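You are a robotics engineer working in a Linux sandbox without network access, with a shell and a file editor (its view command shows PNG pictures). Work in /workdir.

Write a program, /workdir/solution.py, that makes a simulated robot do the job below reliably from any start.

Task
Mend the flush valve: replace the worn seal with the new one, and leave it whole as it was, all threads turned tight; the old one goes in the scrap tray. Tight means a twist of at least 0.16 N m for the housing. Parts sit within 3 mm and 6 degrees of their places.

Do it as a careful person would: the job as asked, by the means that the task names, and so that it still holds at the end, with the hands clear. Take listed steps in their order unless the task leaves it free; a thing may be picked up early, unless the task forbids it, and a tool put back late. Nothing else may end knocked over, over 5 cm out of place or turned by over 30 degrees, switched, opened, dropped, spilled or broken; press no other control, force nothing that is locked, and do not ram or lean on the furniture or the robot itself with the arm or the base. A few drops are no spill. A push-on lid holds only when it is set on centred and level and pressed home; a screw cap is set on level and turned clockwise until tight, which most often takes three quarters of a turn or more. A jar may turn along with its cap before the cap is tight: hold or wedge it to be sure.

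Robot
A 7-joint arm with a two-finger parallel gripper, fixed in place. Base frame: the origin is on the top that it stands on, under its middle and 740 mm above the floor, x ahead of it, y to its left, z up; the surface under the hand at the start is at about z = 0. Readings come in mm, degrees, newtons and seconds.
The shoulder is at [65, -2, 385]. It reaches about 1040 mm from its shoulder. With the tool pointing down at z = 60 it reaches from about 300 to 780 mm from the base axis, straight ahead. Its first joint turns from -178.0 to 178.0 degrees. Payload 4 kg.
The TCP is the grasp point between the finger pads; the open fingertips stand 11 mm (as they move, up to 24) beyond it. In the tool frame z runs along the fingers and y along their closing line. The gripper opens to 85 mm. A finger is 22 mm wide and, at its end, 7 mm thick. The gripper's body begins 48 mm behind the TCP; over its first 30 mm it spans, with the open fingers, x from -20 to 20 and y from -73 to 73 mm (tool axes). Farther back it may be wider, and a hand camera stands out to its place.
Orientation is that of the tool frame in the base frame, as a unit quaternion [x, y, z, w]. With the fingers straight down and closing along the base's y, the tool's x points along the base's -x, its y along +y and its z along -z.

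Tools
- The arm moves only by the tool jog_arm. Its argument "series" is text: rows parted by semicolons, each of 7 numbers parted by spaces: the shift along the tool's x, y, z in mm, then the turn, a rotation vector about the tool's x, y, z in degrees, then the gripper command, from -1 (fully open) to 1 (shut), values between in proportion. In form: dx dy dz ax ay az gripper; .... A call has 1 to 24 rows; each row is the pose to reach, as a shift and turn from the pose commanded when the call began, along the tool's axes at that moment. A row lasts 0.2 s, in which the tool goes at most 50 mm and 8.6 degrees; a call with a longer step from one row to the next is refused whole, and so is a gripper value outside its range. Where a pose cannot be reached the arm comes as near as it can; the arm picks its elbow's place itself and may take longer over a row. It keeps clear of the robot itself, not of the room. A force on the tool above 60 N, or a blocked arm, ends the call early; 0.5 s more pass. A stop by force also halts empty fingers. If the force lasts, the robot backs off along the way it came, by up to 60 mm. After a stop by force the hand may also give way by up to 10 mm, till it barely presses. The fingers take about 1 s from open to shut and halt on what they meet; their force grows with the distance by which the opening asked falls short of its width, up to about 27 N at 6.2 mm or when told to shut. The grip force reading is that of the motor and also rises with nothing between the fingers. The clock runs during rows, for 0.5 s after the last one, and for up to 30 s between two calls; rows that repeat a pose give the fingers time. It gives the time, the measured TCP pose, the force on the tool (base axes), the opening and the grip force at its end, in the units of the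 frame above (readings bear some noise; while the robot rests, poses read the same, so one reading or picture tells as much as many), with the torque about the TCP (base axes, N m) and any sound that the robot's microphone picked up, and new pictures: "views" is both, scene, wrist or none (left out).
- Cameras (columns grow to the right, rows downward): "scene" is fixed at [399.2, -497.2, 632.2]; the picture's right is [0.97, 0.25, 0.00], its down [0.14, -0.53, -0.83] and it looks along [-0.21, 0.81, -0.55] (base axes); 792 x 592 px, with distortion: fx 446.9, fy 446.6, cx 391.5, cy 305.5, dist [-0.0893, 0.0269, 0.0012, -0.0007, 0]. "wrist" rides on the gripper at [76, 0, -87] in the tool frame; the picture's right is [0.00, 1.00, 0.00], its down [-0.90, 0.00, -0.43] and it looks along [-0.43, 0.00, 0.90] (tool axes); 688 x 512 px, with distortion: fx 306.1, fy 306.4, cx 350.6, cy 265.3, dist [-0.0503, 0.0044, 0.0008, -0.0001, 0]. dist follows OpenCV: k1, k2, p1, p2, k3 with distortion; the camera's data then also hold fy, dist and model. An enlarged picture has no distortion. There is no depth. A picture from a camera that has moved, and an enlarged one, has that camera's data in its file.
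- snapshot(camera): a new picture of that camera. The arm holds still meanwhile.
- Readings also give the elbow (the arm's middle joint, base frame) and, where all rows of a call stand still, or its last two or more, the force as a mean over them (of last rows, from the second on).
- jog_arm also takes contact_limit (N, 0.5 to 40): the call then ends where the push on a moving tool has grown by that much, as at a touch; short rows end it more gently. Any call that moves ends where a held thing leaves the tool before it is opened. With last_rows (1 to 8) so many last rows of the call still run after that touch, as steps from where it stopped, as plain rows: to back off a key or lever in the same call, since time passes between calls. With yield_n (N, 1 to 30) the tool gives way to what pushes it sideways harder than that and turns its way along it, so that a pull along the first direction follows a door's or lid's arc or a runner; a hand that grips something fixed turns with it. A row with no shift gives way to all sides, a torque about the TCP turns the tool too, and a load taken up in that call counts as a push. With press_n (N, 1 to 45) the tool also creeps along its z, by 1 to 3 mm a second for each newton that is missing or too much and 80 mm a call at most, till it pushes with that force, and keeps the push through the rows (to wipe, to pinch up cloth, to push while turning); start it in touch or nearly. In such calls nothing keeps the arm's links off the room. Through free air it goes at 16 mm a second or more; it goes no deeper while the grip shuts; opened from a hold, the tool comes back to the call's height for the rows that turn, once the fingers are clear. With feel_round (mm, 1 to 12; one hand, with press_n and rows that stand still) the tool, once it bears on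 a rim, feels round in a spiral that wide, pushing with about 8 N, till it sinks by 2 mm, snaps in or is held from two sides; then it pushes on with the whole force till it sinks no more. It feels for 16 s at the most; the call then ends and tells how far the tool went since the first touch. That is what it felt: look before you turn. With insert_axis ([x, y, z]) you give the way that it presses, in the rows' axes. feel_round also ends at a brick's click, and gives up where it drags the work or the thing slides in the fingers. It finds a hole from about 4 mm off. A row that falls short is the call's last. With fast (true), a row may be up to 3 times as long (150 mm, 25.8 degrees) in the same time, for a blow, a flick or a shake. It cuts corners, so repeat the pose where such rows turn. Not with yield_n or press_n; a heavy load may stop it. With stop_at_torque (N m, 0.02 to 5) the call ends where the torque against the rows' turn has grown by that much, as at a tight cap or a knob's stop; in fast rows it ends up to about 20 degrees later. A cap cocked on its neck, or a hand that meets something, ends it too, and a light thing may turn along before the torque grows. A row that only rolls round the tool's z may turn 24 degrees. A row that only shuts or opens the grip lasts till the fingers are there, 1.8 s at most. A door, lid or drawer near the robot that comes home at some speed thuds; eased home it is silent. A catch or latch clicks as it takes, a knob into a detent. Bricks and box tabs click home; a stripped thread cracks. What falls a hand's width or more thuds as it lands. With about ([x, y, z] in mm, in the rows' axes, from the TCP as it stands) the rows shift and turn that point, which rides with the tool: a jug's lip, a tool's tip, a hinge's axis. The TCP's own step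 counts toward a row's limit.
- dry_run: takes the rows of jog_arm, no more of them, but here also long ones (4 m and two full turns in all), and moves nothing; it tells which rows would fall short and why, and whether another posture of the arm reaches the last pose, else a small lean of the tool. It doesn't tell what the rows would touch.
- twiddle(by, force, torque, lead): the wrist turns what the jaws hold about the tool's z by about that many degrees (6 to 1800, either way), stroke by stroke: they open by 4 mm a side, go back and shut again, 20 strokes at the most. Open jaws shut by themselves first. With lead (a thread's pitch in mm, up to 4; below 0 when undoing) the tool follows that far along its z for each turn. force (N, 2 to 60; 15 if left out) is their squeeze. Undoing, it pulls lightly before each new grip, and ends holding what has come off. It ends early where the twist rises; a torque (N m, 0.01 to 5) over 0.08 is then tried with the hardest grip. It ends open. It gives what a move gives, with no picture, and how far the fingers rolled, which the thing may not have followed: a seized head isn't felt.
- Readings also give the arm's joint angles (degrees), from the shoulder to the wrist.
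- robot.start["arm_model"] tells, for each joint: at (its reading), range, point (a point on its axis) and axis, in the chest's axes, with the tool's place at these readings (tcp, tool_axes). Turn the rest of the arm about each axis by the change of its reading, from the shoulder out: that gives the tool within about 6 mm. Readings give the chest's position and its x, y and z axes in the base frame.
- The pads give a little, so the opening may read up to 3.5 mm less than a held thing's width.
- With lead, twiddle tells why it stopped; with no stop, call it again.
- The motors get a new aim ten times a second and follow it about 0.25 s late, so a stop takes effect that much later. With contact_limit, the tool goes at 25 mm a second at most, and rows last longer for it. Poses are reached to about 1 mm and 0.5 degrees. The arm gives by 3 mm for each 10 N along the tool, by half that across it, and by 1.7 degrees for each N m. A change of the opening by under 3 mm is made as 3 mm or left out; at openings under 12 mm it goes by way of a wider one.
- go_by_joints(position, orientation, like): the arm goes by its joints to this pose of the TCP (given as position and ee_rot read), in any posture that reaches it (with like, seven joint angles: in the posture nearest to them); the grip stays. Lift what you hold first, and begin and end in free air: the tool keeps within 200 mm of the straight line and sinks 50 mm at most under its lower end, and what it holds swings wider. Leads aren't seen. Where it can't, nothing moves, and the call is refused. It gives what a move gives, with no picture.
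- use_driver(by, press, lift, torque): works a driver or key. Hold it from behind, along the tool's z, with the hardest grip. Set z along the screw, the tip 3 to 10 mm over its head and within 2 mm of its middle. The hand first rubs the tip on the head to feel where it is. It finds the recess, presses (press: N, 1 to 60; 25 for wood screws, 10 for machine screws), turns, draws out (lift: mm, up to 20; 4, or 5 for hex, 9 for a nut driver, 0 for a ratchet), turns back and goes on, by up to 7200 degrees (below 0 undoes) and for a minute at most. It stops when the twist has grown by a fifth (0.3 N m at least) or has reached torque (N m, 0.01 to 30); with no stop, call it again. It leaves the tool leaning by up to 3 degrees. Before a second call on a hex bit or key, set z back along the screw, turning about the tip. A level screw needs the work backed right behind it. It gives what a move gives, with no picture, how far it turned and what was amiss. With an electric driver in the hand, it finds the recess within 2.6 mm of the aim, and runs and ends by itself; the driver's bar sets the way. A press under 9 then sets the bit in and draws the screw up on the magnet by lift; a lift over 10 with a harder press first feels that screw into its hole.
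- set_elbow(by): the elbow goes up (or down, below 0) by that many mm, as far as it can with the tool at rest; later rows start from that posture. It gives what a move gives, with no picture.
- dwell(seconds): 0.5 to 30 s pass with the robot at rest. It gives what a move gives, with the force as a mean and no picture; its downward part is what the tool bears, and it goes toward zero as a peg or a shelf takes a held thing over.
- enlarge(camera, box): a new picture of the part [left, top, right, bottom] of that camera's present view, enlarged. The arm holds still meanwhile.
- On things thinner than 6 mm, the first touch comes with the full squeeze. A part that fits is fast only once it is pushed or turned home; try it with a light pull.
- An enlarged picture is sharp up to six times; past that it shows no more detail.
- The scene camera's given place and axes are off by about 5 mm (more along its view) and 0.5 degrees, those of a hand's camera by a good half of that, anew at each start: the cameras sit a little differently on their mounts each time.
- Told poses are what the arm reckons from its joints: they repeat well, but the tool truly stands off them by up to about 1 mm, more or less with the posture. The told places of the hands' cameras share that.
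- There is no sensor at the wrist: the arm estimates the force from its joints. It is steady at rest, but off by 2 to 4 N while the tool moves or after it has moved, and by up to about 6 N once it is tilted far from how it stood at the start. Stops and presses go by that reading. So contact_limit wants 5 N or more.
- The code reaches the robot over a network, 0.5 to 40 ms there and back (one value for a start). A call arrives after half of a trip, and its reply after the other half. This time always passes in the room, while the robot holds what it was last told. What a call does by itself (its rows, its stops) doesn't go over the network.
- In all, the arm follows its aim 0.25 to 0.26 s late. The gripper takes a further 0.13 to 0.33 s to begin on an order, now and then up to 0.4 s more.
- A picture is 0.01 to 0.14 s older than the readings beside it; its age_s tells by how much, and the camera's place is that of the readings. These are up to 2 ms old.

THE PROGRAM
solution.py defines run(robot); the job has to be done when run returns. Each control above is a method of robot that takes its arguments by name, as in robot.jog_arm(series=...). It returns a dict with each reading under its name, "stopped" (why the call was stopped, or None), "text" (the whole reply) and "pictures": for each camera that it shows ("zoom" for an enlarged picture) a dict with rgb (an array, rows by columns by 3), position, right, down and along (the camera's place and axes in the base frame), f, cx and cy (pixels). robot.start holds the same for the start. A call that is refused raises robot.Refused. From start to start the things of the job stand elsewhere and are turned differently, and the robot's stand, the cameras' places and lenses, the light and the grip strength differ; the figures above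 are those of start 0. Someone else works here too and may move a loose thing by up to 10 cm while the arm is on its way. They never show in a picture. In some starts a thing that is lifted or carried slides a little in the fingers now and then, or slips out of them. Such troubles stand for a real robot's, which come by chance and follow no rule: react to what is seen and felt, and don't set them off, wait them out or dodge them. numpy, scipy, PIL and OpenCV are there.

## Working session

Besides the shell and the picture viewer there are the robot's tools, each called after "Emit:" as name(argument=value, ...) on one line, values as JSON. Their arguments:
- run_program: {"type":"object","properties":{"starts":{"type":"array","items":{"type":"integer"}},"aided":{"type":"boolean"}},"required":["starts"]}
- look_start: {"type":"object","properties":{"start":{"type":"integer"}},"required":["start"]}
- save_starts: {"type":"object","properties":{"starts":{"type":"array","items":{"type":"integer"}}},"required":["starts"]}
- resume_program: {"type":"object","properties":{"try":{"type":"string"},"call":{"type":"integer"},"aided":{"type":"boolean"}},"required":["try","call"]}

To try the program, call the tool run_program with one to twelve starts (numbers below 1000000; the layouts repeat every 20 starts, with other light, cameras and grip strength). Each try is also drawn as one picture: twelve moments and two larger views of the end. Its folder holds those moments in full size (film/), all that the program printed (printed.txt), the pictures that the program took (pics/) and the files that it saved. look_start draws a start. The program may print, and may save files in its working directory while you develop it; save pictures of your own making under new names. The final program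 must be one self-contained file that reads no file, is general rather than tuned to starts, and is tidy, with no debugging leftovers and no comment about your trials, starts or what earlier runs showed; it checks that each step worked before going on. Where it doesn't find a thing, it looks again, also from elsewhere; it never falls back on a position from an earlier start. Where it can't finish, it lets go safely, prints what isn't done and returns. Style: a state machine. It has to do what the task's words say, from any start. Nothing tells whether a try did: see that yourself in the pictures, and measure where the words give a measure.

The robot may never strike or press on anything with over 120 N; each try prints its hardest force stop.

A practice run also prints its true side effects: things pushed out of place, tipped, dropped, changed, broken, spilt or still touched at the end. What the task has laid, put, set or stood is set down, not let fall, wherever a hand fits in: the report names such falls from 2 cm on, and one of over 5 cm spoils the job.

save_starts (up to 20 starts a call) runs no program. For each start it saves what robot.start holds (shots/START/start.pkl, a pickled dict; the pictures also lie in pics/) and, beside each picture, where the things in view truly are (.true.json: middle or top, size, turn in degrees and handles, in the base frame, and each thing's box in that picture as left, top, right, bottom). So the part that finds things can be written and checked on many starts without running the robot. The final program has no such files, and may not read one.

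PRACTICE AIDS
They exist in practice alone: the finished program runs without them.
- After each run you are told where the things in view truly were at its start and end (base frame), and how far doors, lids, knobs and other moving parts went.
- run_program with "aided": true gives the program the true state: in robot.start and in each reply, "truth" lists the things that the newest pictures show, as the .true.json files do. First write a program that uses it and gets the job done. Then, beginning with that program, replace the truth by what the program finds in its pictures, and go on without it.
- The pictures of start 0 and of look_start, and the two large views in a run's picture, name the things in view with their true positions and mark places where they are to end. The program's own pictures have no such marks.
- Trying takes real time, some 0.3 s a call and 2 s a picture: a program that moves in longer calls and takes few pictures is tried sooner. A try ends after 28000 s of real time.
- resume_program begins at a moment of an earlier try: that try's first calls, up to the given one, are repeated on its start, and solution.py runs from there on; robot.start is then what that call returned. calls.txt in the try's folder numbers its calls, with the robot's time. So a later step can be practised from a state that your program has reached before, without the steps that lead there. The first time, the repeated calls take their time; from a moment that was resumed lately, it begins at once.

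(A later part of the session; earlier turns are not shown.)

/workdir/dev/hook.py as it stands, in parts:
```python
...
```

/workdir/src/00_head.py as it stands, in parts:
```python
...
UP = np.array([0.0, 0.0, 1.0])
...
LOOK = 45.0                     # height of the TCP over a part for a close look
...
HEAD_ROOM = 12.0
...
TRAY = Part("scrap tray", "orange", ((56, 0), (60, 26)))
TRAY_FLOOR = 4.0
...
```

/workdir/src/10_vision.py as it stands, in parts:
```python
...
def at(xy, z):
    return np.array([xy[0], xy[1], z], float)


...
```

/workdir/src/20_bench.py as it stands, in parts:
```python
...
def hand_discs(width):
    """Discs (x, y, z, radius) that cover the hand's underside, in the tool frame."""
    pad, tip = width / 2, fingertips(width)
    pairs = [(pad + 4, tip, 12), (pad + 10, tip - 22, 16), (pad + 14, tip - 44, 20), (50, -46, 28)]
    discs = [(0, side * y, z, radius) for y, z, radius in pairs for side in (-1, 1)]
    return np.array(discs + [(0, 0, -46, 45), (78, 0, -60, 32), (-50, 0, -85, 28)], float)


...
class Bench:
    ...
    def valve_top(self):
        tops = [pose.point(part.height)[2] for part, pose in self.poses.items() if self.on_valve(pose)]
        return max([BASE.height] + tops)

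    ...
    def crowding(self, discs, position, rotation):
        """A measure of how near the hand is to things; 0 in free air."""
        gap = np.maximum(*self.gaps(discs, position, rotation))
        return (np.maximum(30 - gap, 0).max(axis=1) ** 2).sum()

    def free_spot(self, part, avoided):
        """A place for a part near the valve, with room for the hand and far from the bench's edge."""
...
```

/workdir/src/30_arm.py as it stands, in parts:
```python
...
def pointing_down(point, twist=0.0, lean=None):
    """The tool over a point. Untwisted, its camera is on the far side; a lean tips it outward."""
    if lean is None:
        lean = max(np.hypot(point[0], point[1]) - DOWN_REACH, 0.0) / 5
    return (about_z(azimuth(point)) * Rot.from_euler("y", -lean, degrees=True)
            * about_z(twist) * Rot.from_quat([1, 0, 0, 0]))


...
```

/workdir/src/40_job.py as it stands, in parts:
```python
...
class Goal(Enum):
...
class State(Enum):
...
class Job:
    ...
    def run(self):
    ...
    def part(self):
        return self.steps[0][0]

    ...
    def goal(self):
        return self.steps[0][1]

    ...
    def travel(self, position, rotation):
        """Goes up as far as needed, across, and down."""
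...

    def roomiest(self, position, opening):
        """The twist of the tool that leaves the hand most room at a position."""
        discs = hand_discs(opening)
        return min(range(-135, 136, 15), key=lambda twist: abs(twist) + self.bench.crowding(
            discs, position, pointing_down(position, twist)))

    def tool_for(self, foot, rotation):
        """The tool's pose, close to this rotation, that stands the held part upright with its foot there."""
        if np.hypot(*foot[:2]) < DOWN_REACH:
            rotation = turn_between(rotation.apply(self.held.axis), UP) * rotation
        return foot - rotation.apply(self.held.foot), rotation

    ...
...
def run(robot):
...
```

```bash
        return self.held.moved(self.arm.position, self.arm.rotation)

    def hold(self, pose):
        back = self.arm.rotation.inv()
        self.held = pose.moved(-back.apply(self.arm.position), back)

    # ------------------------------------------------------------ looking

    def vantages(self, xy):
        """Takes the hand from one high viewpoint round a place to the next, and gives the pictures."""
        for outward, sideways in ((60, 0), (0, -170), (0, 170), (230, 0), (-90, 0)):
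            spot = xy[:2] + about_z(azimuth(xy)).apply([outward, sideways, 0])[:2]
            position = at(unit(spot) * np.clip(np.linalg.norm(spot), 360, 720), 430)
            self.arm.move(at(self.arm.position, max(self.arm.position[2], TALL + 40)))
            self.arm.move(position, pointing_down(position, lean=20))
            yield self.eyes.look(over_bench=self.bench.valve is None)

    def spot(self, view, part, places, ignored):
        """The pose at which a picture shows a part standing on one of these places, or None."""
        poses = search(view, part, places, UP, ignored)
        scores = [overlap(view, part, pose, ignored) for pose in poses]
        return poses[np.argmax(scores)] if max(scores, default=0.0) > LEAST_OVERLAP else None

    def spot_valve(self, views):
        """The place at which most pictures show the sleeve on the housing, or None."""
        def score(pose):
            housing = Pose(at(pose.foot, HOUSING.seat))
            return sum(overlap(view, SLEEVE, pose, view.hidden) * (1 + overlap(view, HOUSING, housing, view.hidden))
                       for view in views)

        places = places_round(np.zeros(2), WORK_RANGE[1], SLEEVE.seat)
        poses = [pose for view in views for pose in search(view, SLEEVE, places, UP, view.hidden)]
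        best = max(poses, key=score, default=None)
        return best.foot[:2] if best and score(best) > LEAST_OVERLAP else None

    def locate(self, view, part, xy, reach):
        """Notes where a picture shows a part standing on the bench near a place; tells whether it does."""
        places = places_round(xy, reach)
        places = places[np.linalg.norm(places[:, :2] - self.bench.valve, axis=1) > 45]
        pose = self.spot(view, part, places, self.bench.covered(view, part))
        if pose:
            self.bench.poses[part] = pose
        return pose is not None

    def check_grip(self):
        """Measures how the part sits in the fingers."""
        soft = self.part in SEALS
        if not self.part.squeeze and self.arm.width < self.part.width - 6:
            raise Trouble(f"the {self.part.name} isn't in the fingers")
        if self.part is not WORN_SEAL:
            pose = self.eyes.measure(self.part, self.in_hand(), (1.5, 1.5, 2.0, 0.05 * soft + 1e-3))
            if pose:
                self.hold(pose)
            elif soft:
                raise Trouble(f"the {self.part.name} isn't in the fingers")

    # ------------------------------------------------------------ states: getting to know the bench

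    def find_valve(self):
        views = list(self.eyes.first.values())
        guess = self.spot_valve(views)
        guesses = [about_z(angle).apply([500, 0, 0])[:2] for angle in (0, 50, 100, -50, -100)]
        for xy in guesses if guess is None else [guess] + guesses:
            view = next(self.vantages(xy))
            valve = self.spot_valve([view])
            if valve is not None:
                self.bench.valve = valve
                self.bench.poses = {part: self.bench.seated(part) for part in (SLEEVE, HOUSING, PISTON)}
                self.bench.add(views[1])
                self.bench.add(view)
                return State.CALIBRATE
        raise Trouble("the valve is nowhere to be seen")

    def calibrate(self):
        """Measures the sleeve from several sides, which gives both the camera's mount and the valve's axis."""
        bench, sightings = self.bench, []
        top = SLEEVE.seat + SLEEVE.height
        for twist, height in ((0, 130), (-110, LOOK), (0, LOOK), (110, LOOK)):
            self.arm.move(at(bench.valve, top + height), pointing_down(bench.valve, twist))
            view = self.eyes.look()
            bench.add(view)
            guess = self.spot(view, SLEEVE, places_round(bench.valve, 40, SLEEVE.seat), view.hidden)
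            if guess:
                view = self.eyes.close_up(SLEEVE.profile, guess)
                pose, found = fit(view, SLEEVE, guess, (5.0, 5.0, 0.3, 1e-3))
                if found > LEAST_CONTOUR:
                    sightings.append((view, pose.point(SLEEVE.height)))
                    bench.valve = pose.foot[:2]
        if len(sightings) < 3:
            raise Trouble("the sleeve can't be measured")
        bench.valve = self.eyes.calibrate(sightings, top)
        bench.poses = {part: bench.seated(part) for part in (SLEEVE, HOUSING, PISTON, WORN_SEAL)}
        return State.SURVEY

    def survey(self):
        bench = self.bench
        for view in self.vantages(bench.valve):
            bench.add(view)
            for part in (TRAY, NEW_SEAL):
                if part not in bench.poses:
                    self.locate(view, part, bench.valve, 550)
            if TRAY in bench.poses and NEW_SEAL in bench.poses:
                bench.add(self.eyes.look("scene"))
                bench.survey()
                return State.APPROACH
        raise Trouble("the new seal or the scrap tray is nowhere to be seen")

    # ------------------------------------------------------------ states: taking a part

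    def next_step(self):
        self.steps.pop(0)
        self.tries = 0
        return State.APPROACH if self.steps else State.WITHDRAW

    def approach(self):
        """Goes over the part and measures it from there."""
        arm, bench, part = self.arm, self.bench, self.part
        known = bench.poses[part]
        on_valve = bench.on_valve(known)
        top = bench.valve_top() if on_valve else known.point(part.height)[2]
        grip = known.point(part.grip)
        arm.open_to(FULL_OPENING)
        self.travel(at(grip, top + LOOK), pointing_down(grip, self.roomiest(grip, part.width + 24)))
        if on_valve:
            return State.GRASP
        if not self.locate(self.eyes.look(), part, known.foot, 130):
            return State.SEARCH
        pose = self.eyes.measure(part, bench.poses[part], (4.0, 0.5, 0.5, 1e-3))
        if pose is None:
            return State.SEARCH
        bench.poses[part] = pose
        if np.linalg.norm(pose.foot - known.foot) > 15:
            raise Trouble(f"the {part.name} isn't where it was")
        return State.GRASP

    def search(self):
        part = self.part
        last = self.bench.poses[part].foot
        for view in self.vantages(last):
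            if self.locate(view, part, last, 550):
                return State.RECOVER
        print(f"The {part.name} is nowhere to be seen.")
        return State.GIVE_UP

    def grasp(self):
        arm, bench, part = self.arm, self.bench, self.part
        pose, rotation = bench.poses[part], arm.rotation
        on_valve = bench.on_valve(pose)
        if np.hypot(*pose.foot[:2]) < DOWN_REACH:
            rotation = turn_between(rotation.apply(UP), -UP) * rotation
        grip = pose.point(part.grip)
        arm.open_to(min(part.width + (11 if part in SEALS else 24), FULL_OPENING))
        arm.settle(at(grip, pose.point(part.height)[2] + 30), rotation)
        if part in SEALS:
            arm.feel_to(grip - 8 * UP, rotation)
            if abs(arm.position[2] - grip[2] + 1) > 4:
                raise Trouble(f"the fingers didn't come down on the {part.name}'s disc")
            arm.move(at(grip, arm.position[2] + (2.0 if on_valve else 0.8)), rotation)
        elif arm.feel_to(grip, rotation):
            raise Trouble(f"the fingers met something on their way down the {part.name}")
        if part is HOUSING and on_valve:
            return State.UNSCREW
        arm.open_to(part.squeeze)
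        return self.taken()

    def taken(self):
        """Checks the grip by its width, and lifts the part clear."""
        arm, bench, part = self.arm, self.bench, self.part
        if abs(arm.width - part.width) > 5:
            raise Trouble(f"the fingers missed the {part.name}")
        pose = bench.poses.pop(part)
        self.hold(pose)
        self.held.foot[1] = 0.0
        clear = bench.valve_top() if bench.on_valve(pose) else pose.foot[2]
        arm.move(arm.position + (clear + HEAD_ROOM - pose.foot[2]) * UP, step=CARRY_STEP)
        if part is WORN_SEAL and bench.on_valve(pose):
            self.check_grip()
        return State.CARRY

    def unscrew(self):
        """Loosens the housing, then turns it under a light pull until it lets itself be lifted."""
        arm, valve = self.arm, self.bench.valve
        arm.settle(at(valve, arm.position[2]), arm.rotation)
        turned = arm.twiddle(by=-340, force=25, lead=-PITCH)
        for _ in range(4):
            height = HOUSING.seat + HOUSING.grip + min(turned / 360 * PITCH, THREAD)
            arm.open_to(HOUSING.width + 16)
            arm.settle(at(valve, height), pointing_down(valve, -110))
            arm.open_to(0.0)
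            arm.jog([(arm.position + 2 * UP, arm.rotation)])
            for _ in range(8):
                before = arm.position
                arm.move(before + 30 / 360 * PITCH * UP, about_z(30) * arm.rotation)
                turned += 30
                if arm.position[2] > height + 3.5 and not arm.feel_to(arm.position + 10 * UP, limit=8):
                    self.bench.poses[HOUSING] = Pose(at(valve, arm.position[2] - HOUSING.grip))
                    return self.taken()
        raise Trouble("the housing doesn't come off")

    # ------------------------------------------------------------ states: putting it in its place

    def carry(self):
        """Takes the part low over its goal, and measures it in the fingers there."""
        bench, part = self.bench, self.part
        if self.goal is Goal.VALVE:
            self.target, over = at(bench.valve, part.seat), bench.valve_top()
        elif self.goal is Goal.SCRAP:
            self.target, over = at(bench.poses[TRAY].foot, TRAY_FLOOR), TRAY.height + 20
        else:
            self.target, over = at(bench.free_spot(part, self.avoided), 0.0), 0.0
        twist = self.roomiest(self.target + part.grip * UP, part.width + 24)
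        self.travel(*self.tool_for(at(self.target, over + HEAD_ROOM), pointing_down(self.target, twist)))
        self.check_grip()
        return State.INSERT if self.goal is Goal.VALVE else State.SET_DOWN

    def set_down(self):
        arm = self.arm
        position, rotation = self.tool_for(self.target, arm.rotation)
        arm.settle(at(position, arm.position[2]), rotation)
        arm.feel_to(position - 8 * UP, rotation)
        if abs(arm.position[2] - position[2]) > (9 if self.goal is Goal.SCRAP else 4):
            self.avoided.append(self.target)
            raise Trouble(f"the {self.part.name} didn't come down where it should")
        return State.RELEASE

    def insert(self):
        """Lowers the part onto the valve, feeling round wherever it catches."""
        arm, part = self.arm, self.part
        rest = self.target + THREAD * (part is HOUSING) * UP
        position, rotation = self.tool_for(rest, arm.rotation)
        arm.settle(position + (self.bench.valve_top() + 2.5 - rest[2]) * UP, rotation)
        for attempt in range(4):
            if attempt or part is NEW_SEAL:
                arm.feel_round(2.5 + attempt)
            else:
                arm.feel_to(position - 4 * UP, rotation)
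            if attempt and arm.position[2] > position[2] + 2.5:
                arm.feel_to(at(arm.position, position[2] - 4))
            if arm.position[2] < position[2] + 2.5:
                return State.TIGHTEN if part is HOUSING else State.RELEASE
        raise Trouble(f"the {part.name} doesn't go home")

    def tighten(self):
        arm, valve = self.arm, self.bench.valve
        arm.open_to(HOUSING.width + 16)
        self.held = None
        self.bench.poses[HOUSING] = self.bench.seated(HOUSING)
        arm.settle(at(valve, HOUSING.seat + THREAD + HOUSING.grip), pointing_down(valve))
        turned = 0.0
        for _ in range(4):
            more = arm.twiddle(by=700, force=20, lead=PITCH, torque=TIGHT)
            turned += more
            if "rose" in arm.reply["stopped"] and more < 25:
                if turned < 0.85 * THREAD / PITCH * 360:
                    raise Trouble("the housing binds before it is down")
                return State.RELEASE
        raise Trouble("the housing doesn't get tight")

    def release(self):
        arm, bench, part = self.arm, self.bench, self.part
        if self.held:
            bench.poses[part] = Pose(at(self.in_hand().foot, self.target[2]))
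        self.held = None
        arm.open_to(min(part.width + (11 if part in SEALS else 24), FULL_OPENING))
        top = bench.valve_top() if self.goal is Goal.VALVE else self.target[2] + part.height
        arm.move(at(arm.position, top + LOOK), step=CARRY_STEP)
        arm.open_to(FULL_OPENING)
        return State.VERIFY

    def verify(self):
        """Looks whether the part stands where it was put."""
        bench, part = self.bench, self.part
        if self.goal is Goal.VALVE:
            seated = bench.seated(part)
            pose = self.eyes.measure(part, seated, (1.0, 4.0, 2.0, 1e-3))
            if pose is None or np.linalg.norm(pose.foot - seated.foot) > 2.5 or pose.tilt > 4:
                raise Trouble(f"the {part.name} doesn't sit right")
            bench.poses[part] = seated
        else:
            view = self.eyes.look()
            pose = self.spot(view, part, places_round(self.target, 30, self.target[2]), view.hidden)
            if pose is None:
                raise Trouble(f"the {part.name} doesn't stand {self.goal.value}")
            bench.poses[part] = pose
        if part is WORN_SEAL:
            pass
        return State.NEXT_STEP

    # ------------------------------------------------------------ states: when things go wrong, and the end

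    def recover(self):
        self.tries += 1
        if self.tries >= MOST_TRIES or self.held:
            return State.GIVE_UP
        return State.APPROACH

    def give_up(self):
        for part, goal in self.steps:
            print(f"Not done: the {part.name} isn't put {goal.value}.")
        return State.WITHDRAW

    def withdraw(self):
        self.arm.move(at(self.arm.position, max(self.arm.position[2], TALL + 40)))
        return State.DONE


AFTER_TROUBLE = {State.FIND_VALVE: State.GIVE_UP, State.CALIBRATE: State.GIVE_UP, State.SURVEY: State.GIVE_UP,
                 State.RECOVER: State.GIVE_UP, State.GIVE_UP: State.WITHDRAW, State.WITHDRAW: State.DONE}


def run(robot):
    Job(robot).run()
E
cat > dev/hook.py <<'E'


# ---- dev hook
import builtins, pickle, traceback, time as _time
LOG=open('log.txt','w')
def log(*a): builtins.print(*a,file=LOG,flush=True)
def print(*a): builtins.print(*a); log('PRINT',*a)
np.set_printoptions(precision=1,suppress=True,floatmode='fixed')
class Spy:
    def __init__(s,r):
        s.r=r; s.start=r.start; s.Refused=r.Refused; s.T={}; s.n=0; s.upd(r.start)
    def upd(s,x):
        for t in x.get('truth',[]) or []: s.T[t['name']]=t
    def __getattr__(s,name):
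        def call(**kw):
            x=getattr(s.r,name)(**kw); s.n+=1; s.upd(x)
            if name=='twiddle': log('   twiddle',s.n,kw.get('by'),x.get('fingers rolled'),x['stopped'],x['position'],x['grip_width'])
            elif name=='jog_arm' and (x['stopped'] or 'out of reach' in x['text']): log('   !',s.n,x['time'],x['position'],(x['stopped'] or x['text'][:200])[:(150 if 'press_n' in kw else 48)],x['grip_width'])
            if 'sound' in x: log('   SOUND',s.n,x['sound'])
            return x
        return call
def truth(part):
    t=SPY.T.get(part.name if part is not TRAY else 'scrap')
    if not t: return None
    return np.array(t.get('centre') or t.get('top'),float),t.get('tilt'),t.get('yaw')
_fit=fit
def fit(view,part,guess,*a,**k):
    pose,found=_fit(view,part,guess,*a,**k); t=truth(part)
    c=pose.point(part.height/2)
    log('   fit',SPY.n,part.name,c,'moved',c-guess.point(part.height/2),'tilt %.1f found %.2f ov %.2f'%(pose.tilt,found,overlap(view,part,pose,view.hidden)),*(('err',c-t[0],t[1:]) if t else ()))
    FITS.append(dict(n=SPY.n,part=part.name,guess=vars(guess),pose=vars(pose),args=a,mount=JOB.eyes.mounts['wrist'],tint=view.tint,P=JOB.arm.position,Q=JOB.arm.rotation.as_quat(),w=JOB.arm.width,truth=t,state=STATE[0]))
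    return pose,found
FITS=[]; STATE=['']
def _wrap(name):
    f=getattr(Job,name)
    def g(self):
        a=self.arm; STATE[0]=name
        log('[%s]'%name,SPY.n,'t=%s'%a.reply['time'],self.steps[0][0].name if self.steps else '',a.position,'w',a.width,'j7',a.reply['joint angles'][6])
        r=f(self)
        if name=='calibrate': log('   mount',np.array2string(self.eyes.mounts['wrist'],precision=2),'valve',self.bench.valve)
        if name=='survey':
            log('   found',{p.name:q.foot for p,q in self.bench.poses.items() if p in (TRAY,NEW_SEAL)},truth(TRAY),truth(NEW_SEAL))
            pickle.dump(dict(bare=self.bench.bare,valve=self.bench.valve,poses={p.name:q.foot for p,q in self.bench.poses.items()}),open('bench.pkl','wb'))
        return r
    setattr(Job,name,g)
for _s in State:
    if _s is not State.DONE: _wrap(_s.name.lower())
def run(robot):
    global SPY,JOB
    SPY=Spy(robot); JOB=Job(SPY); t0=_time.process_time()
    try: JOB.run()
    except Exception: log(traceback.format_exc()); raise
    finally: pickle.dump(FITS,open('fits.pkl','wb')); log('cpu',_time.process_time()-t0)
E
cat > build.sh <<'E'
#!/bin/bash
# build.sh [dev]
cat src/[0-8]*.py $([ "$1" = dev ] && echo dev/hook.py) > solution.py && python3 -c "import ast;ast.parse(open('/workdir/solution.py').read())"
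E
chmod +x build.sh; ./build.sh dev
cat > /tmp/a.py <<'E'
exec(open('dev/lib.py').read())
import time
class R: pass
for i in range(20):
    s,d=shot(i); r=R(); r.start=s; t=time.time()
    j=Job(r); g=j.spot_valve(list(j.eyes.first.values()))
    print(i, None if g is None else np.round(g-d['housing']['centre'][:2]), round(time.time()-t,1),end=' | ')
E
python3 /tmp/a.py
```

```text
0 [  6. -11.] 0.2 | 1 [-6. 13.] 0.2 | 2 [0. 7.] 0.2 | 3 [-2.  7.] 0.2 | 4 [2. 1.] 0.2 | 5 [ 2. 15.] 0.2 | 6 [ -8. -11.] 0.1 | 7 [-10.   9.] 0.2 | 8 [ 2. -7.] 0.2 | 9 [2. 5.] 0.2 | 10 [ 2. -3.] 0.2 | 11 [2. 5.] 0.1 | 12 [ 0. -1.] 0.2 | 13 [-4. -3.] 0.2 | 14 [ 2. -3.] 0.2 | 15 [0. 1.] 0.2 | 16 [2. 3.] 0.2 | 17 [-3. -4.] 0.2 | 18 [-6.  5.] 0.2 | 19 [0. 5.] 0.2 | 
```

Emit:
run_program(starts=[5,2], aided=true)

```text
start 5: the program ran to its end; ended at 120 s after 70 calls; force stops 0; side effects: none; picture: runs/027_start5/film.png
truly, at the start (base frame, mm): new seal middle [642.0, -14.0, 7.0], turned -25.0 degrees; piston middle [500.0, 55.0, 115.0], turned 0.0 degrees; overflow sleeve middle [500.0, 55.0, 174.0], turned 0.0 degrees; housing middle [500.0, 55.0, 90.0], turned 0.0 degrees; worn seal middle [500.0, 55.0, 49.0], turned 0.0 degrees; scrap top [839.0, 87.0, 4.0], turned 19.0 degrees
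truly, at the end (base frame, mm): new seal middle [642.0, -14.0, 7.0], turned -25.0 degrees; piston middle [500.0, 55.0, 115.0], turned 0.0 degrees; blue float middle [500.0, 55.0, 103.0], turned 0.0 degrees; green float middle [500.0, 55.0, 126.0], turned 0.0 degrees; overflow sleeve middle [439.0, 169.0, 25.0], turned 101.0 degrees; housing middle [260.0, 29.0, 29.0], turned 108.0 degrees; worn seal middle [500.0, 55.0, 49.0], turned 0.0 degrees; scrap top [839.0, 87.0, 4.0], turned 19.0 degrees
carry: the part slipped out of the fingers
Not done: the housing isn't put on the bench.
Not done: the piston isn't put on the bench.
Not done: the worn seal isn't put in the scrap tray.
Not done: the new seal isn't put on the valve.
Not done: the piston isn't put on the valve.
Not done: the housing isn't put on the valve.
Not done: the overflow sleeve isn't put on the valve.

start 2: the program ran to its end; ended at 351 s after 208 calls; force stops 0; side effects: none; picture: runs/027_start2/film.png
truly, at the start (base frame, mm): new seal middle [485.0, 87.0, 7.0], turned 132.0 degrees; piston middle [350.0, 55.0, 115.0], turned 0.0 degrees; overflow sleeve middle [350.0, 55.0, 174.0], turned 0.0 degrees; housing middle [350.0, 55.0, 90.0], turned 0.0 degrees; worn seal middle [350.0, 55.0, 49.0], turned 0.0 degrees; scrap top [627.0, 153.0, 4.0], turned -26.0 degrees; leaflet middle [411.0, 368.0, 133.0], turned -7.0 degrees
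truly, at the end (base frame, mm): new seal middle [350.0, 54.0, 49.0], turned 130.0 degrees; piston middle [349.0, 55.0, 115.0], turned 0.0 degrees; overflow sleeve middle [350.0, 55.0, 174.0], turned 134.0 degrees; housing middle [350.0, 55.0, 90.0], turned -89.0 degrees; worn seal middle [624.0, 161.0, 11.0], turned 20.0 degrees; scrap top [629.0, 153.0, 4.0], turned -26.0 degrees; leaflet middle [411.0, 368.0, 133.0], turned -7.0 degrees; scrap tray middle [629.0, 153.0, 13.0], turned -26.0 degrees
```

```bash
cd /workdir; cat runs/027_start2/log.txt | cut -c1-190; sed -n '/unscrew/,$p' runs/027_start5/log.txt | head -12| cut -c1-190
```

```text
[find_valve] 0 t=0.0 overflow sleeve [386.5 280.3 447.7] w 85.2 j7 138.8
[calibrate] 4 t=6.8 overflow sleeve [409.3  72.5 430.4] w 85.2 j7 -5.1
   fit 7 overflow sleeve [347.8  51.4 168.8] moved [-4.2 -0.1 -5.2] tilt 0.1 found 1.00 ov 0.74 err [-2.2 -3.6 -5.2] (0, 0.0)
   fit 10 overflow sleeve [347.3  58.8 168.7] moved [ 0.6  2.4 -5.3] tilt 0.1 found 0.99 ov 0.84 err [-2.7  3.8 -5.3] (0, 0.0)
   fit 13 overflow sleeve [348.0  51.7 168.8] moved [-1.3 -0.2 -5.2] tilt 0.2 found 1.00 ov 0.82 err [-2.0 -3.3 -5.2] (0, 0.0)
   fit 16 overflow sleeve [354.4  54.7 168.7] moved [ 1.4 -1.9 -5.3] tilt 0.1 found 1.00 ov 0.82 err [ 4.4 -0.3 -5.3] (0, 0.0)
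   mount [-2.92  0.14 -5.66  0.12 -0.16 -0.02] valve [350.1  55.4]
[survey] 16 t=18.7 overflow sleeve [348.4  52.0 244.3] w 85.2 j7 102.9
   found {'scrap tray': array([624.1, 161.4,   0.0]), 'new seal': array([488.1,  89.4,   0.0])} (array([627.0, 153.0,   4.0]), None, -26.0) (array([485.0,  87.0,   7.0]), 0, 132.0)
[approach] 20 t=23.8 overflow sleeve [409.6  64.4 429.7] w 85.2 j7 1.2
[grasp] 21 t=25.6 overflow sleeve [350.4  55.5 243.2] w 85.2 j7 -8.2
[carry] 29 t=35.1 overflow sleeve [350.7  55.8 232.7] w 36.9 j7 -9.0
   fit 32 overflow sleeve [300.0 168.9  35.7] moved [-0.1  0.1 -0.8] tilt 0.4 found 0.98 ov 0.99 err [ 0.0 -0.1 -1.3] (0, 110.0)
[set_down] 32 t=41.1 overflow sleeve [300.0 169.0  47.6] w 36.9 j7 29.0
   ! 37 45.6 [299.6, 170.1, 36.1] stopped in row 4: the force on the tool changed  36.9
[release] 37 t=45.6 overflow sleeve [299.6 170.1  36.1] w 36.9 j7 30.2
[verify] 40 t=49.3 overflow sleeve [300.3 169.4  95.6] w 85.2 j7 31.7
[next_step] 41 t=49.3 overflow sleeve [300.3 169.4  95.6] w 85.2 j7 31.7
[approach] 41 t=49.3 housing [300.3 169.4  95.6] w 85.2 j7 31.7
[grasp] 43 t=53.9 housing [350.1  55.7 228.6] w 85.2 j7 -9.6
[unscrew] 47 t=59.1 housing [350.2  55.4 142.3] w 82.5 j7 -17.0
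   twiddle 48 -340 -340.0 None [349.9, 55.3, 146.3] 72.0
[carry] 64 t=112.7 housing [350.8  55.8 308.3] w 57.9 j7 81.7
   fit 67 housing [450.0 -38.7  71.7] moved [ 0.3  0.4 -0.2] tilt 0.8 found 0.95 ov 0.84 err [ 0.0  0.3 -0.3] (1, 76.0)
[set_down] 67 t=118.9 housing [449.6 -39.2 124.4] w 57.9 j7 -19.9
   ! 70 122.1 [449.1, -39.7, 111.6] stopped in row 5: the force on the tool changed  57.9
[release] 70 t=122.1 housing [449.1 -39.7 111.6] w 57.9 j7 -21.1
[verify] 73 t=125.8 housing [448.7 -40.4 164.5] w 85.2 j7 -17.7
[next_step] 74 t=125.8 housing [448.7 -40.4 164.5] w 85.2 j7 -17.7
[approach] 74 t=125.8 piston [448.7 -40.4 164.5] w 85.2 j7 -17.7
[grasp] 76 t=127.9 piston [349.7  55.5 229.2] w 85.2 j7 -17.2
[carry] 84 t=137.2 piston [349.9  56.0 204.8] w 21.6 j7 -21.6
   fit 87 piston [340.6 -78.7  80.7] moved [ 0.6  1.0 -0.1] tilt 0.4 found 0.98 ov 0.90 err [ 0.6  0.3 -0.3] (0, -22.0)
[set_down] 87 t=140.5 piston [340.2 -79.1 134.1] w 21.6 j7 -18.4
   ! 91 144.2 [340.0, -80.0, 122.3] stopped in row 4: the force on the tool changed  21.6
[release] 91 t=144.2 piston [340.0 -80.0 122.3] w 21.6 j7 -19.0
[verify] 94 t=148.2 piston [339.7 -80.4 183.2] w 85.2 j7 -13.3
[next_step] 95 t=148.2 piston [339.7 -80.4 183.2] w 85.2 j7 -13.3
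[approach] 95 t=148.2 worn seal [339.7 -80.4 183.2] w 85.2 j7 -13.3
[grasp] 97 t=150.5 worn seal [349.7  55.4 114.7] w 85.2 j7 -28.2
   ! 103 156.9 [349.5, 56.4, 69.2] stopped in row 5: the force on the tool changed  29.7
[carry] 106 t=160.1 worn seal [350.8  55.0 111.6] w 15.9 j7 -27.8
[set_down] 108 t=164.6 worn seal [625.3 161.4  88.0] w 16.5 j7 -3.5
   ! 113 170.8 [624.9, 161.8, 33.5] stopped in row 13: the force on the tool changed 16.5
[release] 113 t=170.8 worn seal [624.9 161.8  33.5] w 16.5 j7 -4.2
[verify] 116 t=174.3 worn seal [624.5 161.2  61.8] w 85.2 j7 -3.3
[next_step] 117 t=174.3 worn seal [624.5 161.2  61.8] w 85.2 j7 -3.3
[approach] 117 t=174.3 new seal [624.5 161.2  61.8] w 85.2 j7 -3.3
   fit 120 new seal [485.0  87.3   6.2] moved [-1.5 -0.5 -0.3] tilt 0.1 found 0.96 ov 0.99 err [-0.0  0.3 -0.8] (0, 132.0)
[grasp] 120 t=175.8 new seal [488.6  89.4  59.1] w 85.2 j7 -22.2
   ! 123 180.0 [484.7, 86.7, 27.4] stopped in row 5: the force on the tool changed  30.3
[carry] 126 t=183.3 new seal [485.0  88.3  39.8] w 18.9 j7 -22.6
   fit 129 new seal [349.0  55.5  87.5] moved [-1.2  0.5 -0.4] tilt 0.4 found 0.98 ov 0.98 err [-0.0  0.5 -0.5] (0, 131.0)
[insert] 129 t=186.5 new seal [349.9  55.0 109.9] w 18.9 j7 -24.8
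[release] 134 t=208.9 new seal [350.9  54.4  70.2] w 18.9 j7 -24.6
[verify] 137 t=213.1 new seal [348.0  51.6 112.0] w 85.2 j7 -23.0
   fit 138 new seal [349.8  54.9  47.7] moved [-0.3 -0.5 -0.8] tilt 0.4 found 0.82 ov 0.89 err [-0.2  0.9 -1.3] (0, 130.0)
[next_step] 138 t=213.1 new seal [348.0  51.6 112.0] w 85.2 j7 -23.0
[approach] 138 t=213.1 piston [348.0  51.6 112.0] w 85.2 j7 -23.0
   fit 142 piston [341.0 -79.8  68.8] moved [-5.0  1.7 -0.2] tilt 1.0 found 0.64 ov 0.93 err [ 1.0  0.2 -0.2] (0, -22.0)
[grasp] 142 t=215.9 piston [346.5 -81.7 182.4] w 85.2 j7 -8.6
[carry] 150 t=225.1 piston [341.9 -80.5 134.0] w 21.6 j7 -11.3
   fit 153 piston [349.8  55.8 151.9] moved [-0.4  0.2  0.6] tilt 0.5 found 0.86 ov 0.90 err [ 0.8  0.8 -0.1] (1, 0.0)
[insert] 153 t=228.4 piston [350.6  55.5 204.1] w 21.6 j7 -16.8
   ! 158 233.3 [351.3, 55.2, 167.5] stopped in row 6: the force on the tool changed  21.6
[release] 158 t=233.3 piston [351.3  55.2 167.5] w 21.6 j7 -20.7
[verify] 161 t=237.7 piston [351.3  54.9 229.3] w 85.2 j7 -13.2
   fit 162 piston [349.9  55.7 115.3] moved [-0.2  0.3  0.3] tilt 0.2 found 0.99 ov 0.91 err [0.9 0.7 0.3] (0, 0.0)
[next_step] 162 t=237.7 piston [351.3  54.9 229.3] w 85.2 j7 -13.2
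[approach] 162 t=237.7 housing [351.3  54.9 229.3] w 85.2 j7 -13.2
   fit 166 housing [449.6 -39.4  59.5] moved [-0.7  0.2  0.0] tilt 0.0 found 0.91 ov 0.78 err [ 0.6  0.6 -0.5] (0, 76.0)
[grasp] 166 t=240.7 housing [448.2 -36.6 164.8] w 85.2 j7 -12.4
[carry] 171 t=248.5 housing [449.3 -39.1 124.3] w 57.9 j7 -13.8
   fit 174 housing [349.4  55.5 254.8] moved [-0.2  0.8 -0.3] tilt 0.0 found 0.93 ov 0.66 err [ 0.4  0.5 -0.2] (0, 90.0)
[insert] 174 t=253.0 housing [349.1  54.9 307.5] w 57.9 j7 -6.3
   ! 179 262.9 [350.2, 55.1, 148.1] stopped in row 12: the force on the tool changed 57.9
[tighten] 179 t=262.9 housing [350.2  55.1 148.1] w 57.9 j7 -23.0
   twiddle 181 700 526.0 the twist at the wrist rose to the torque asked for [350.1, 54.8, 142.8] 72.3
   twiddle 182 700 1.0 the twist at the wrist rose to the torque asked for [349.8, 55.3, 143.1] 72.0
[release] 182 t=321.0 housing [349.8  55.3 143.1] w 72.0 j7 -97.0
[verify] 185 t=325.1 housing [350.1  54.9 229.3] w 85.2 j7 -114.5
   fit 186 housing [350.2  55.1  90.0] moved [ 0.0 -0.3  0.5] tilt 0.1 found 0.65 ov 0.65 err [ 0.2  0.1 -0.0] (0, -89.0)
[next_step] 186 t=325.1 housing [350.1  54.9 229.3] w 85.2 j7 -114.5
[approach] 186 t=325.1 overflow sleeve [350.1  54.9 229.3] w 85.2 j7 -114.5
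   fit 190 overflow sleeve [299.9 170.2  24.7] moved [ 0.4 -0.8 -0.3] tilt 0.2 found 0.98 ov 0.99 err [-0.1  0.2 -0.3] (0, 110.0)
[grasp] 190 t=329.9 overflow sleeve [297.7 170.1  94.5] w 85.2 j7 -36.6
[carry] 198 t=338.8 overflow sleeve [299.3 170.6  47.8] w 37.2 j7 -36.0
   fit 201 overflow sleeve [350.0  56.0 220.0] moved [-0.3  0.3 -0.6] tilt 0.3 found 0.97 ov 0.98 err [-0.0  0.0 -1.0] (0, 135.0)
[insert] 201 t=343.3 overflow sleeve [350.2  55.8 232.1] w 37.2 j7 3.9
   ! 203 346.8 [350.4, 55.0, 185.4] stopped in row 9: the force on the tool changed  37.2
[release] 203 t=346.8 overflow sleeve [350.4  55.0 185.4] w 37.2 j7 7.4
[verify] 206 t=350.4 overflow sleeve [350.0  55.3 243.9] w 85.2 j7 3.2
   fit 207 overflow sleeve [350.0  55.5 173.6] moved [-0.1  0.1 -0.4] tilt 0.2 found 1.00 ov 0.82 err [ 0.0  0.5 -0.4] (0, 134.0)
[next_step] 207 t=350.4 overflow sleeve [350.0  55.3 243.9] w 85.2 j7 3.2
[withdraw] 207 t=350.4  [350.0  55.3 243.9] w 85.2 j7 3.2
cpu 4.913629007
[unscrew] 46 t=59.2 housing [499.3  55.6 141.1] w 82.1 j7 -37.6
   twiddle 51 -340 -340.0 None [500.6, 54.9, 145.1] 72.0
[carry] 68 t=117.4 housing [500.4  55.6 308.7] w 57.6 j7 68.2
   ! 69 119.8 [369.5, 50.2, 308.1] stopped in row 9: the held thing left the tool;  30.4
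PRINT carry: the part slipped out of the fingers
[recover] 69 t=119.8 housing [369.5  50.2 308.1] w 30.4 j7 18.0
[give_up] 69 t=119.8 housing [369.5  50.2 308.1] w 30.4 j7 18.0
PRINT Not done: the housing isn't put on the bench.
PRINT Not done: the piston isn't put on the bench.
PRINT Not done: the worn seal isn't put in the scrap tray.
PRINT Not done: the new seal isn't put on the valve.
PRINT Not done: the piston isn't put on the valve.
```

View /workdir/runs/027_start5/film.png

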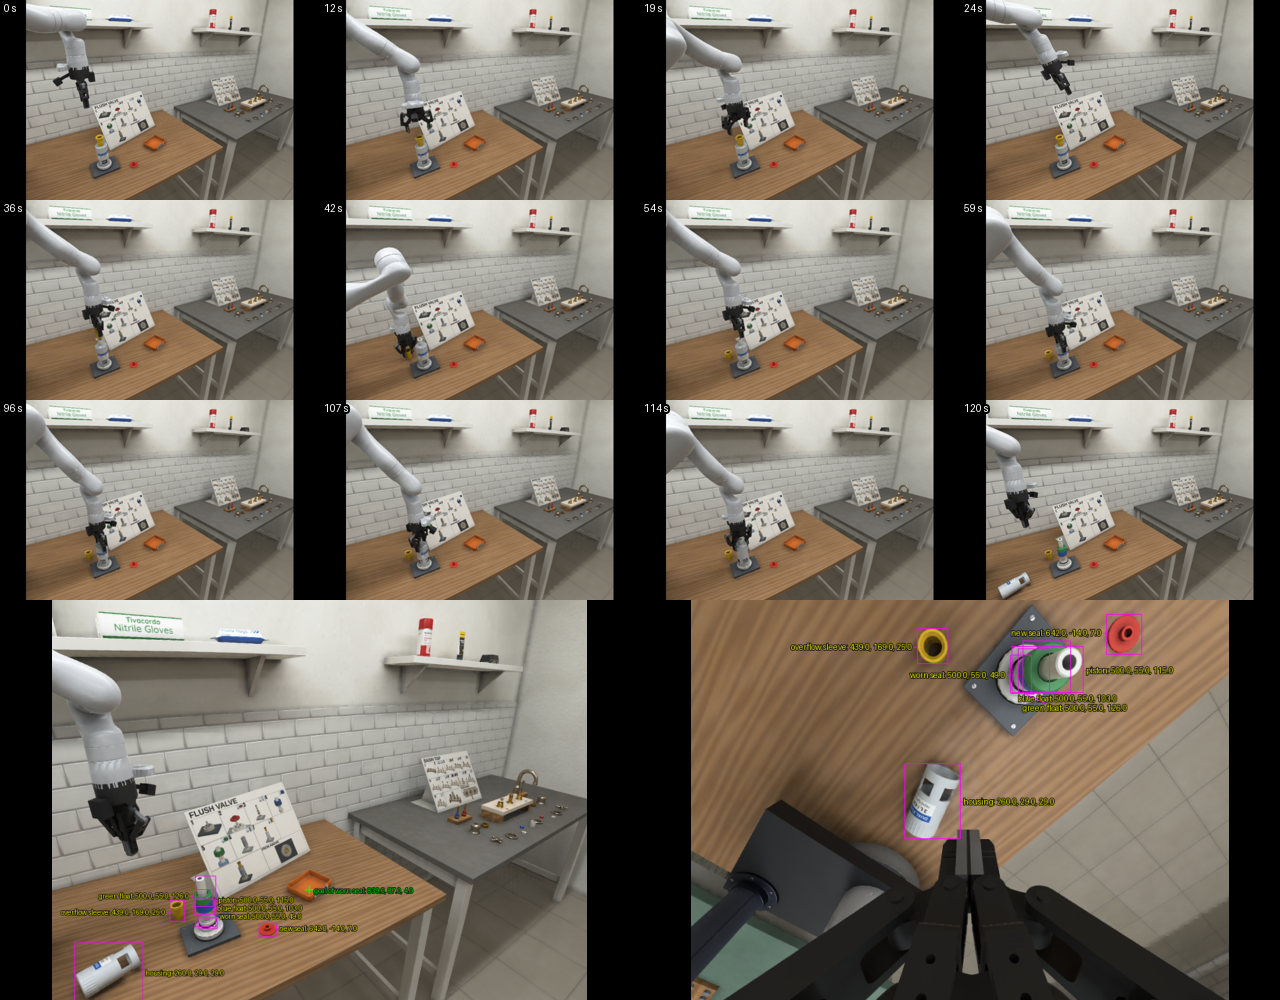

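```bash
cd /workdir; python3 - <<'E'
s=open('src/40_job.py').read()
a=s.index('    def roomiest('); b=s.index('    def tool_for(')
s=s[:a]+'''    def roomiest(self, positions, preferred):
        """The tool's rotation, near the preferred one, that leaves the hand room at all these positions."""
        discs, first = hand_discs(self.part.width + 24), positions[0]

        def cost(rotation):
            return (np.degrees((rotation * preferred.inv()).magnitude())
                    + sum(self.bench.crowding(discs, position, rotation) for position in positions))

        return min((pointing_down(first, twist) for twist in range(-130, 131, 5)), key=cost)

    def goal_foot(self):
        bench = self.bench
        if self.goal is Goal.VALVE:
            return at(bench.valve, self.part.seat)
        if self.goal is Goal.SCRAP:
            return at(bench.poses[TRAY].foot, TRAY_FLOOR)
        return at(bench.free_spot(self.part, self.avoided), 0.0)

'''+s[b:]
s=s.replace('''        self.travel(at(grip, top + LOOK), pointing_down(grip, self.roomiest(grip, part.width + 24)))
''','''        rotation = self.roomiest([grip, self.goal_foot() + part.grip * UP], pointing_down(grip))
        self.travel(at(grip, top + LOOK), rotation)
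''')
a=s.index('        if self.goal is Goal.VALVE:\n            self.target, over'); b=s.index('        self.check_grip()\n        return State.INSERT')
s=s[:a]+'''        self.target = self.goal_foot()
        over = {Goal.VALVE: bench.valve_top(), Goal.SCRAP: TRAY.height + 10, Goal.BENCH: 0.0}[self.goal]
        rotation = self.roomiest([self.target + part.grip * UP], self.arm.rotation)
        self.travel(*self.tool_for(at(self.target, over + HEAD_ROOM), rotation))
'''+s[b:]
s=s.replace('''        for part, goal in self.steps:
            print(f"Not done: the {part.name} isn't put {goal.value}.")
''','''        print("Not done:", "; ".join(f"{part.name} {goal.value}" for part, goal in self.steps))
''')
open('src/40_job.py','w').write(s)
h=open('dev/hook.py').read()
h=h.replace("def print(*a): builtins.print(*a); log('PRINT',*a)","def print(*a): builtins.print(' '.join(map(str,a))[:70]); log('PRINT',*a)")
h=h.replace("    try: JOB.run()\n","    try:\n        JOB.run()\n        if JOB.steps: robot.dwell(seconds=6)\n")
open('dev/hook.py','w').write(h)
E
./build.sh dev
```

```text
(no output)
```

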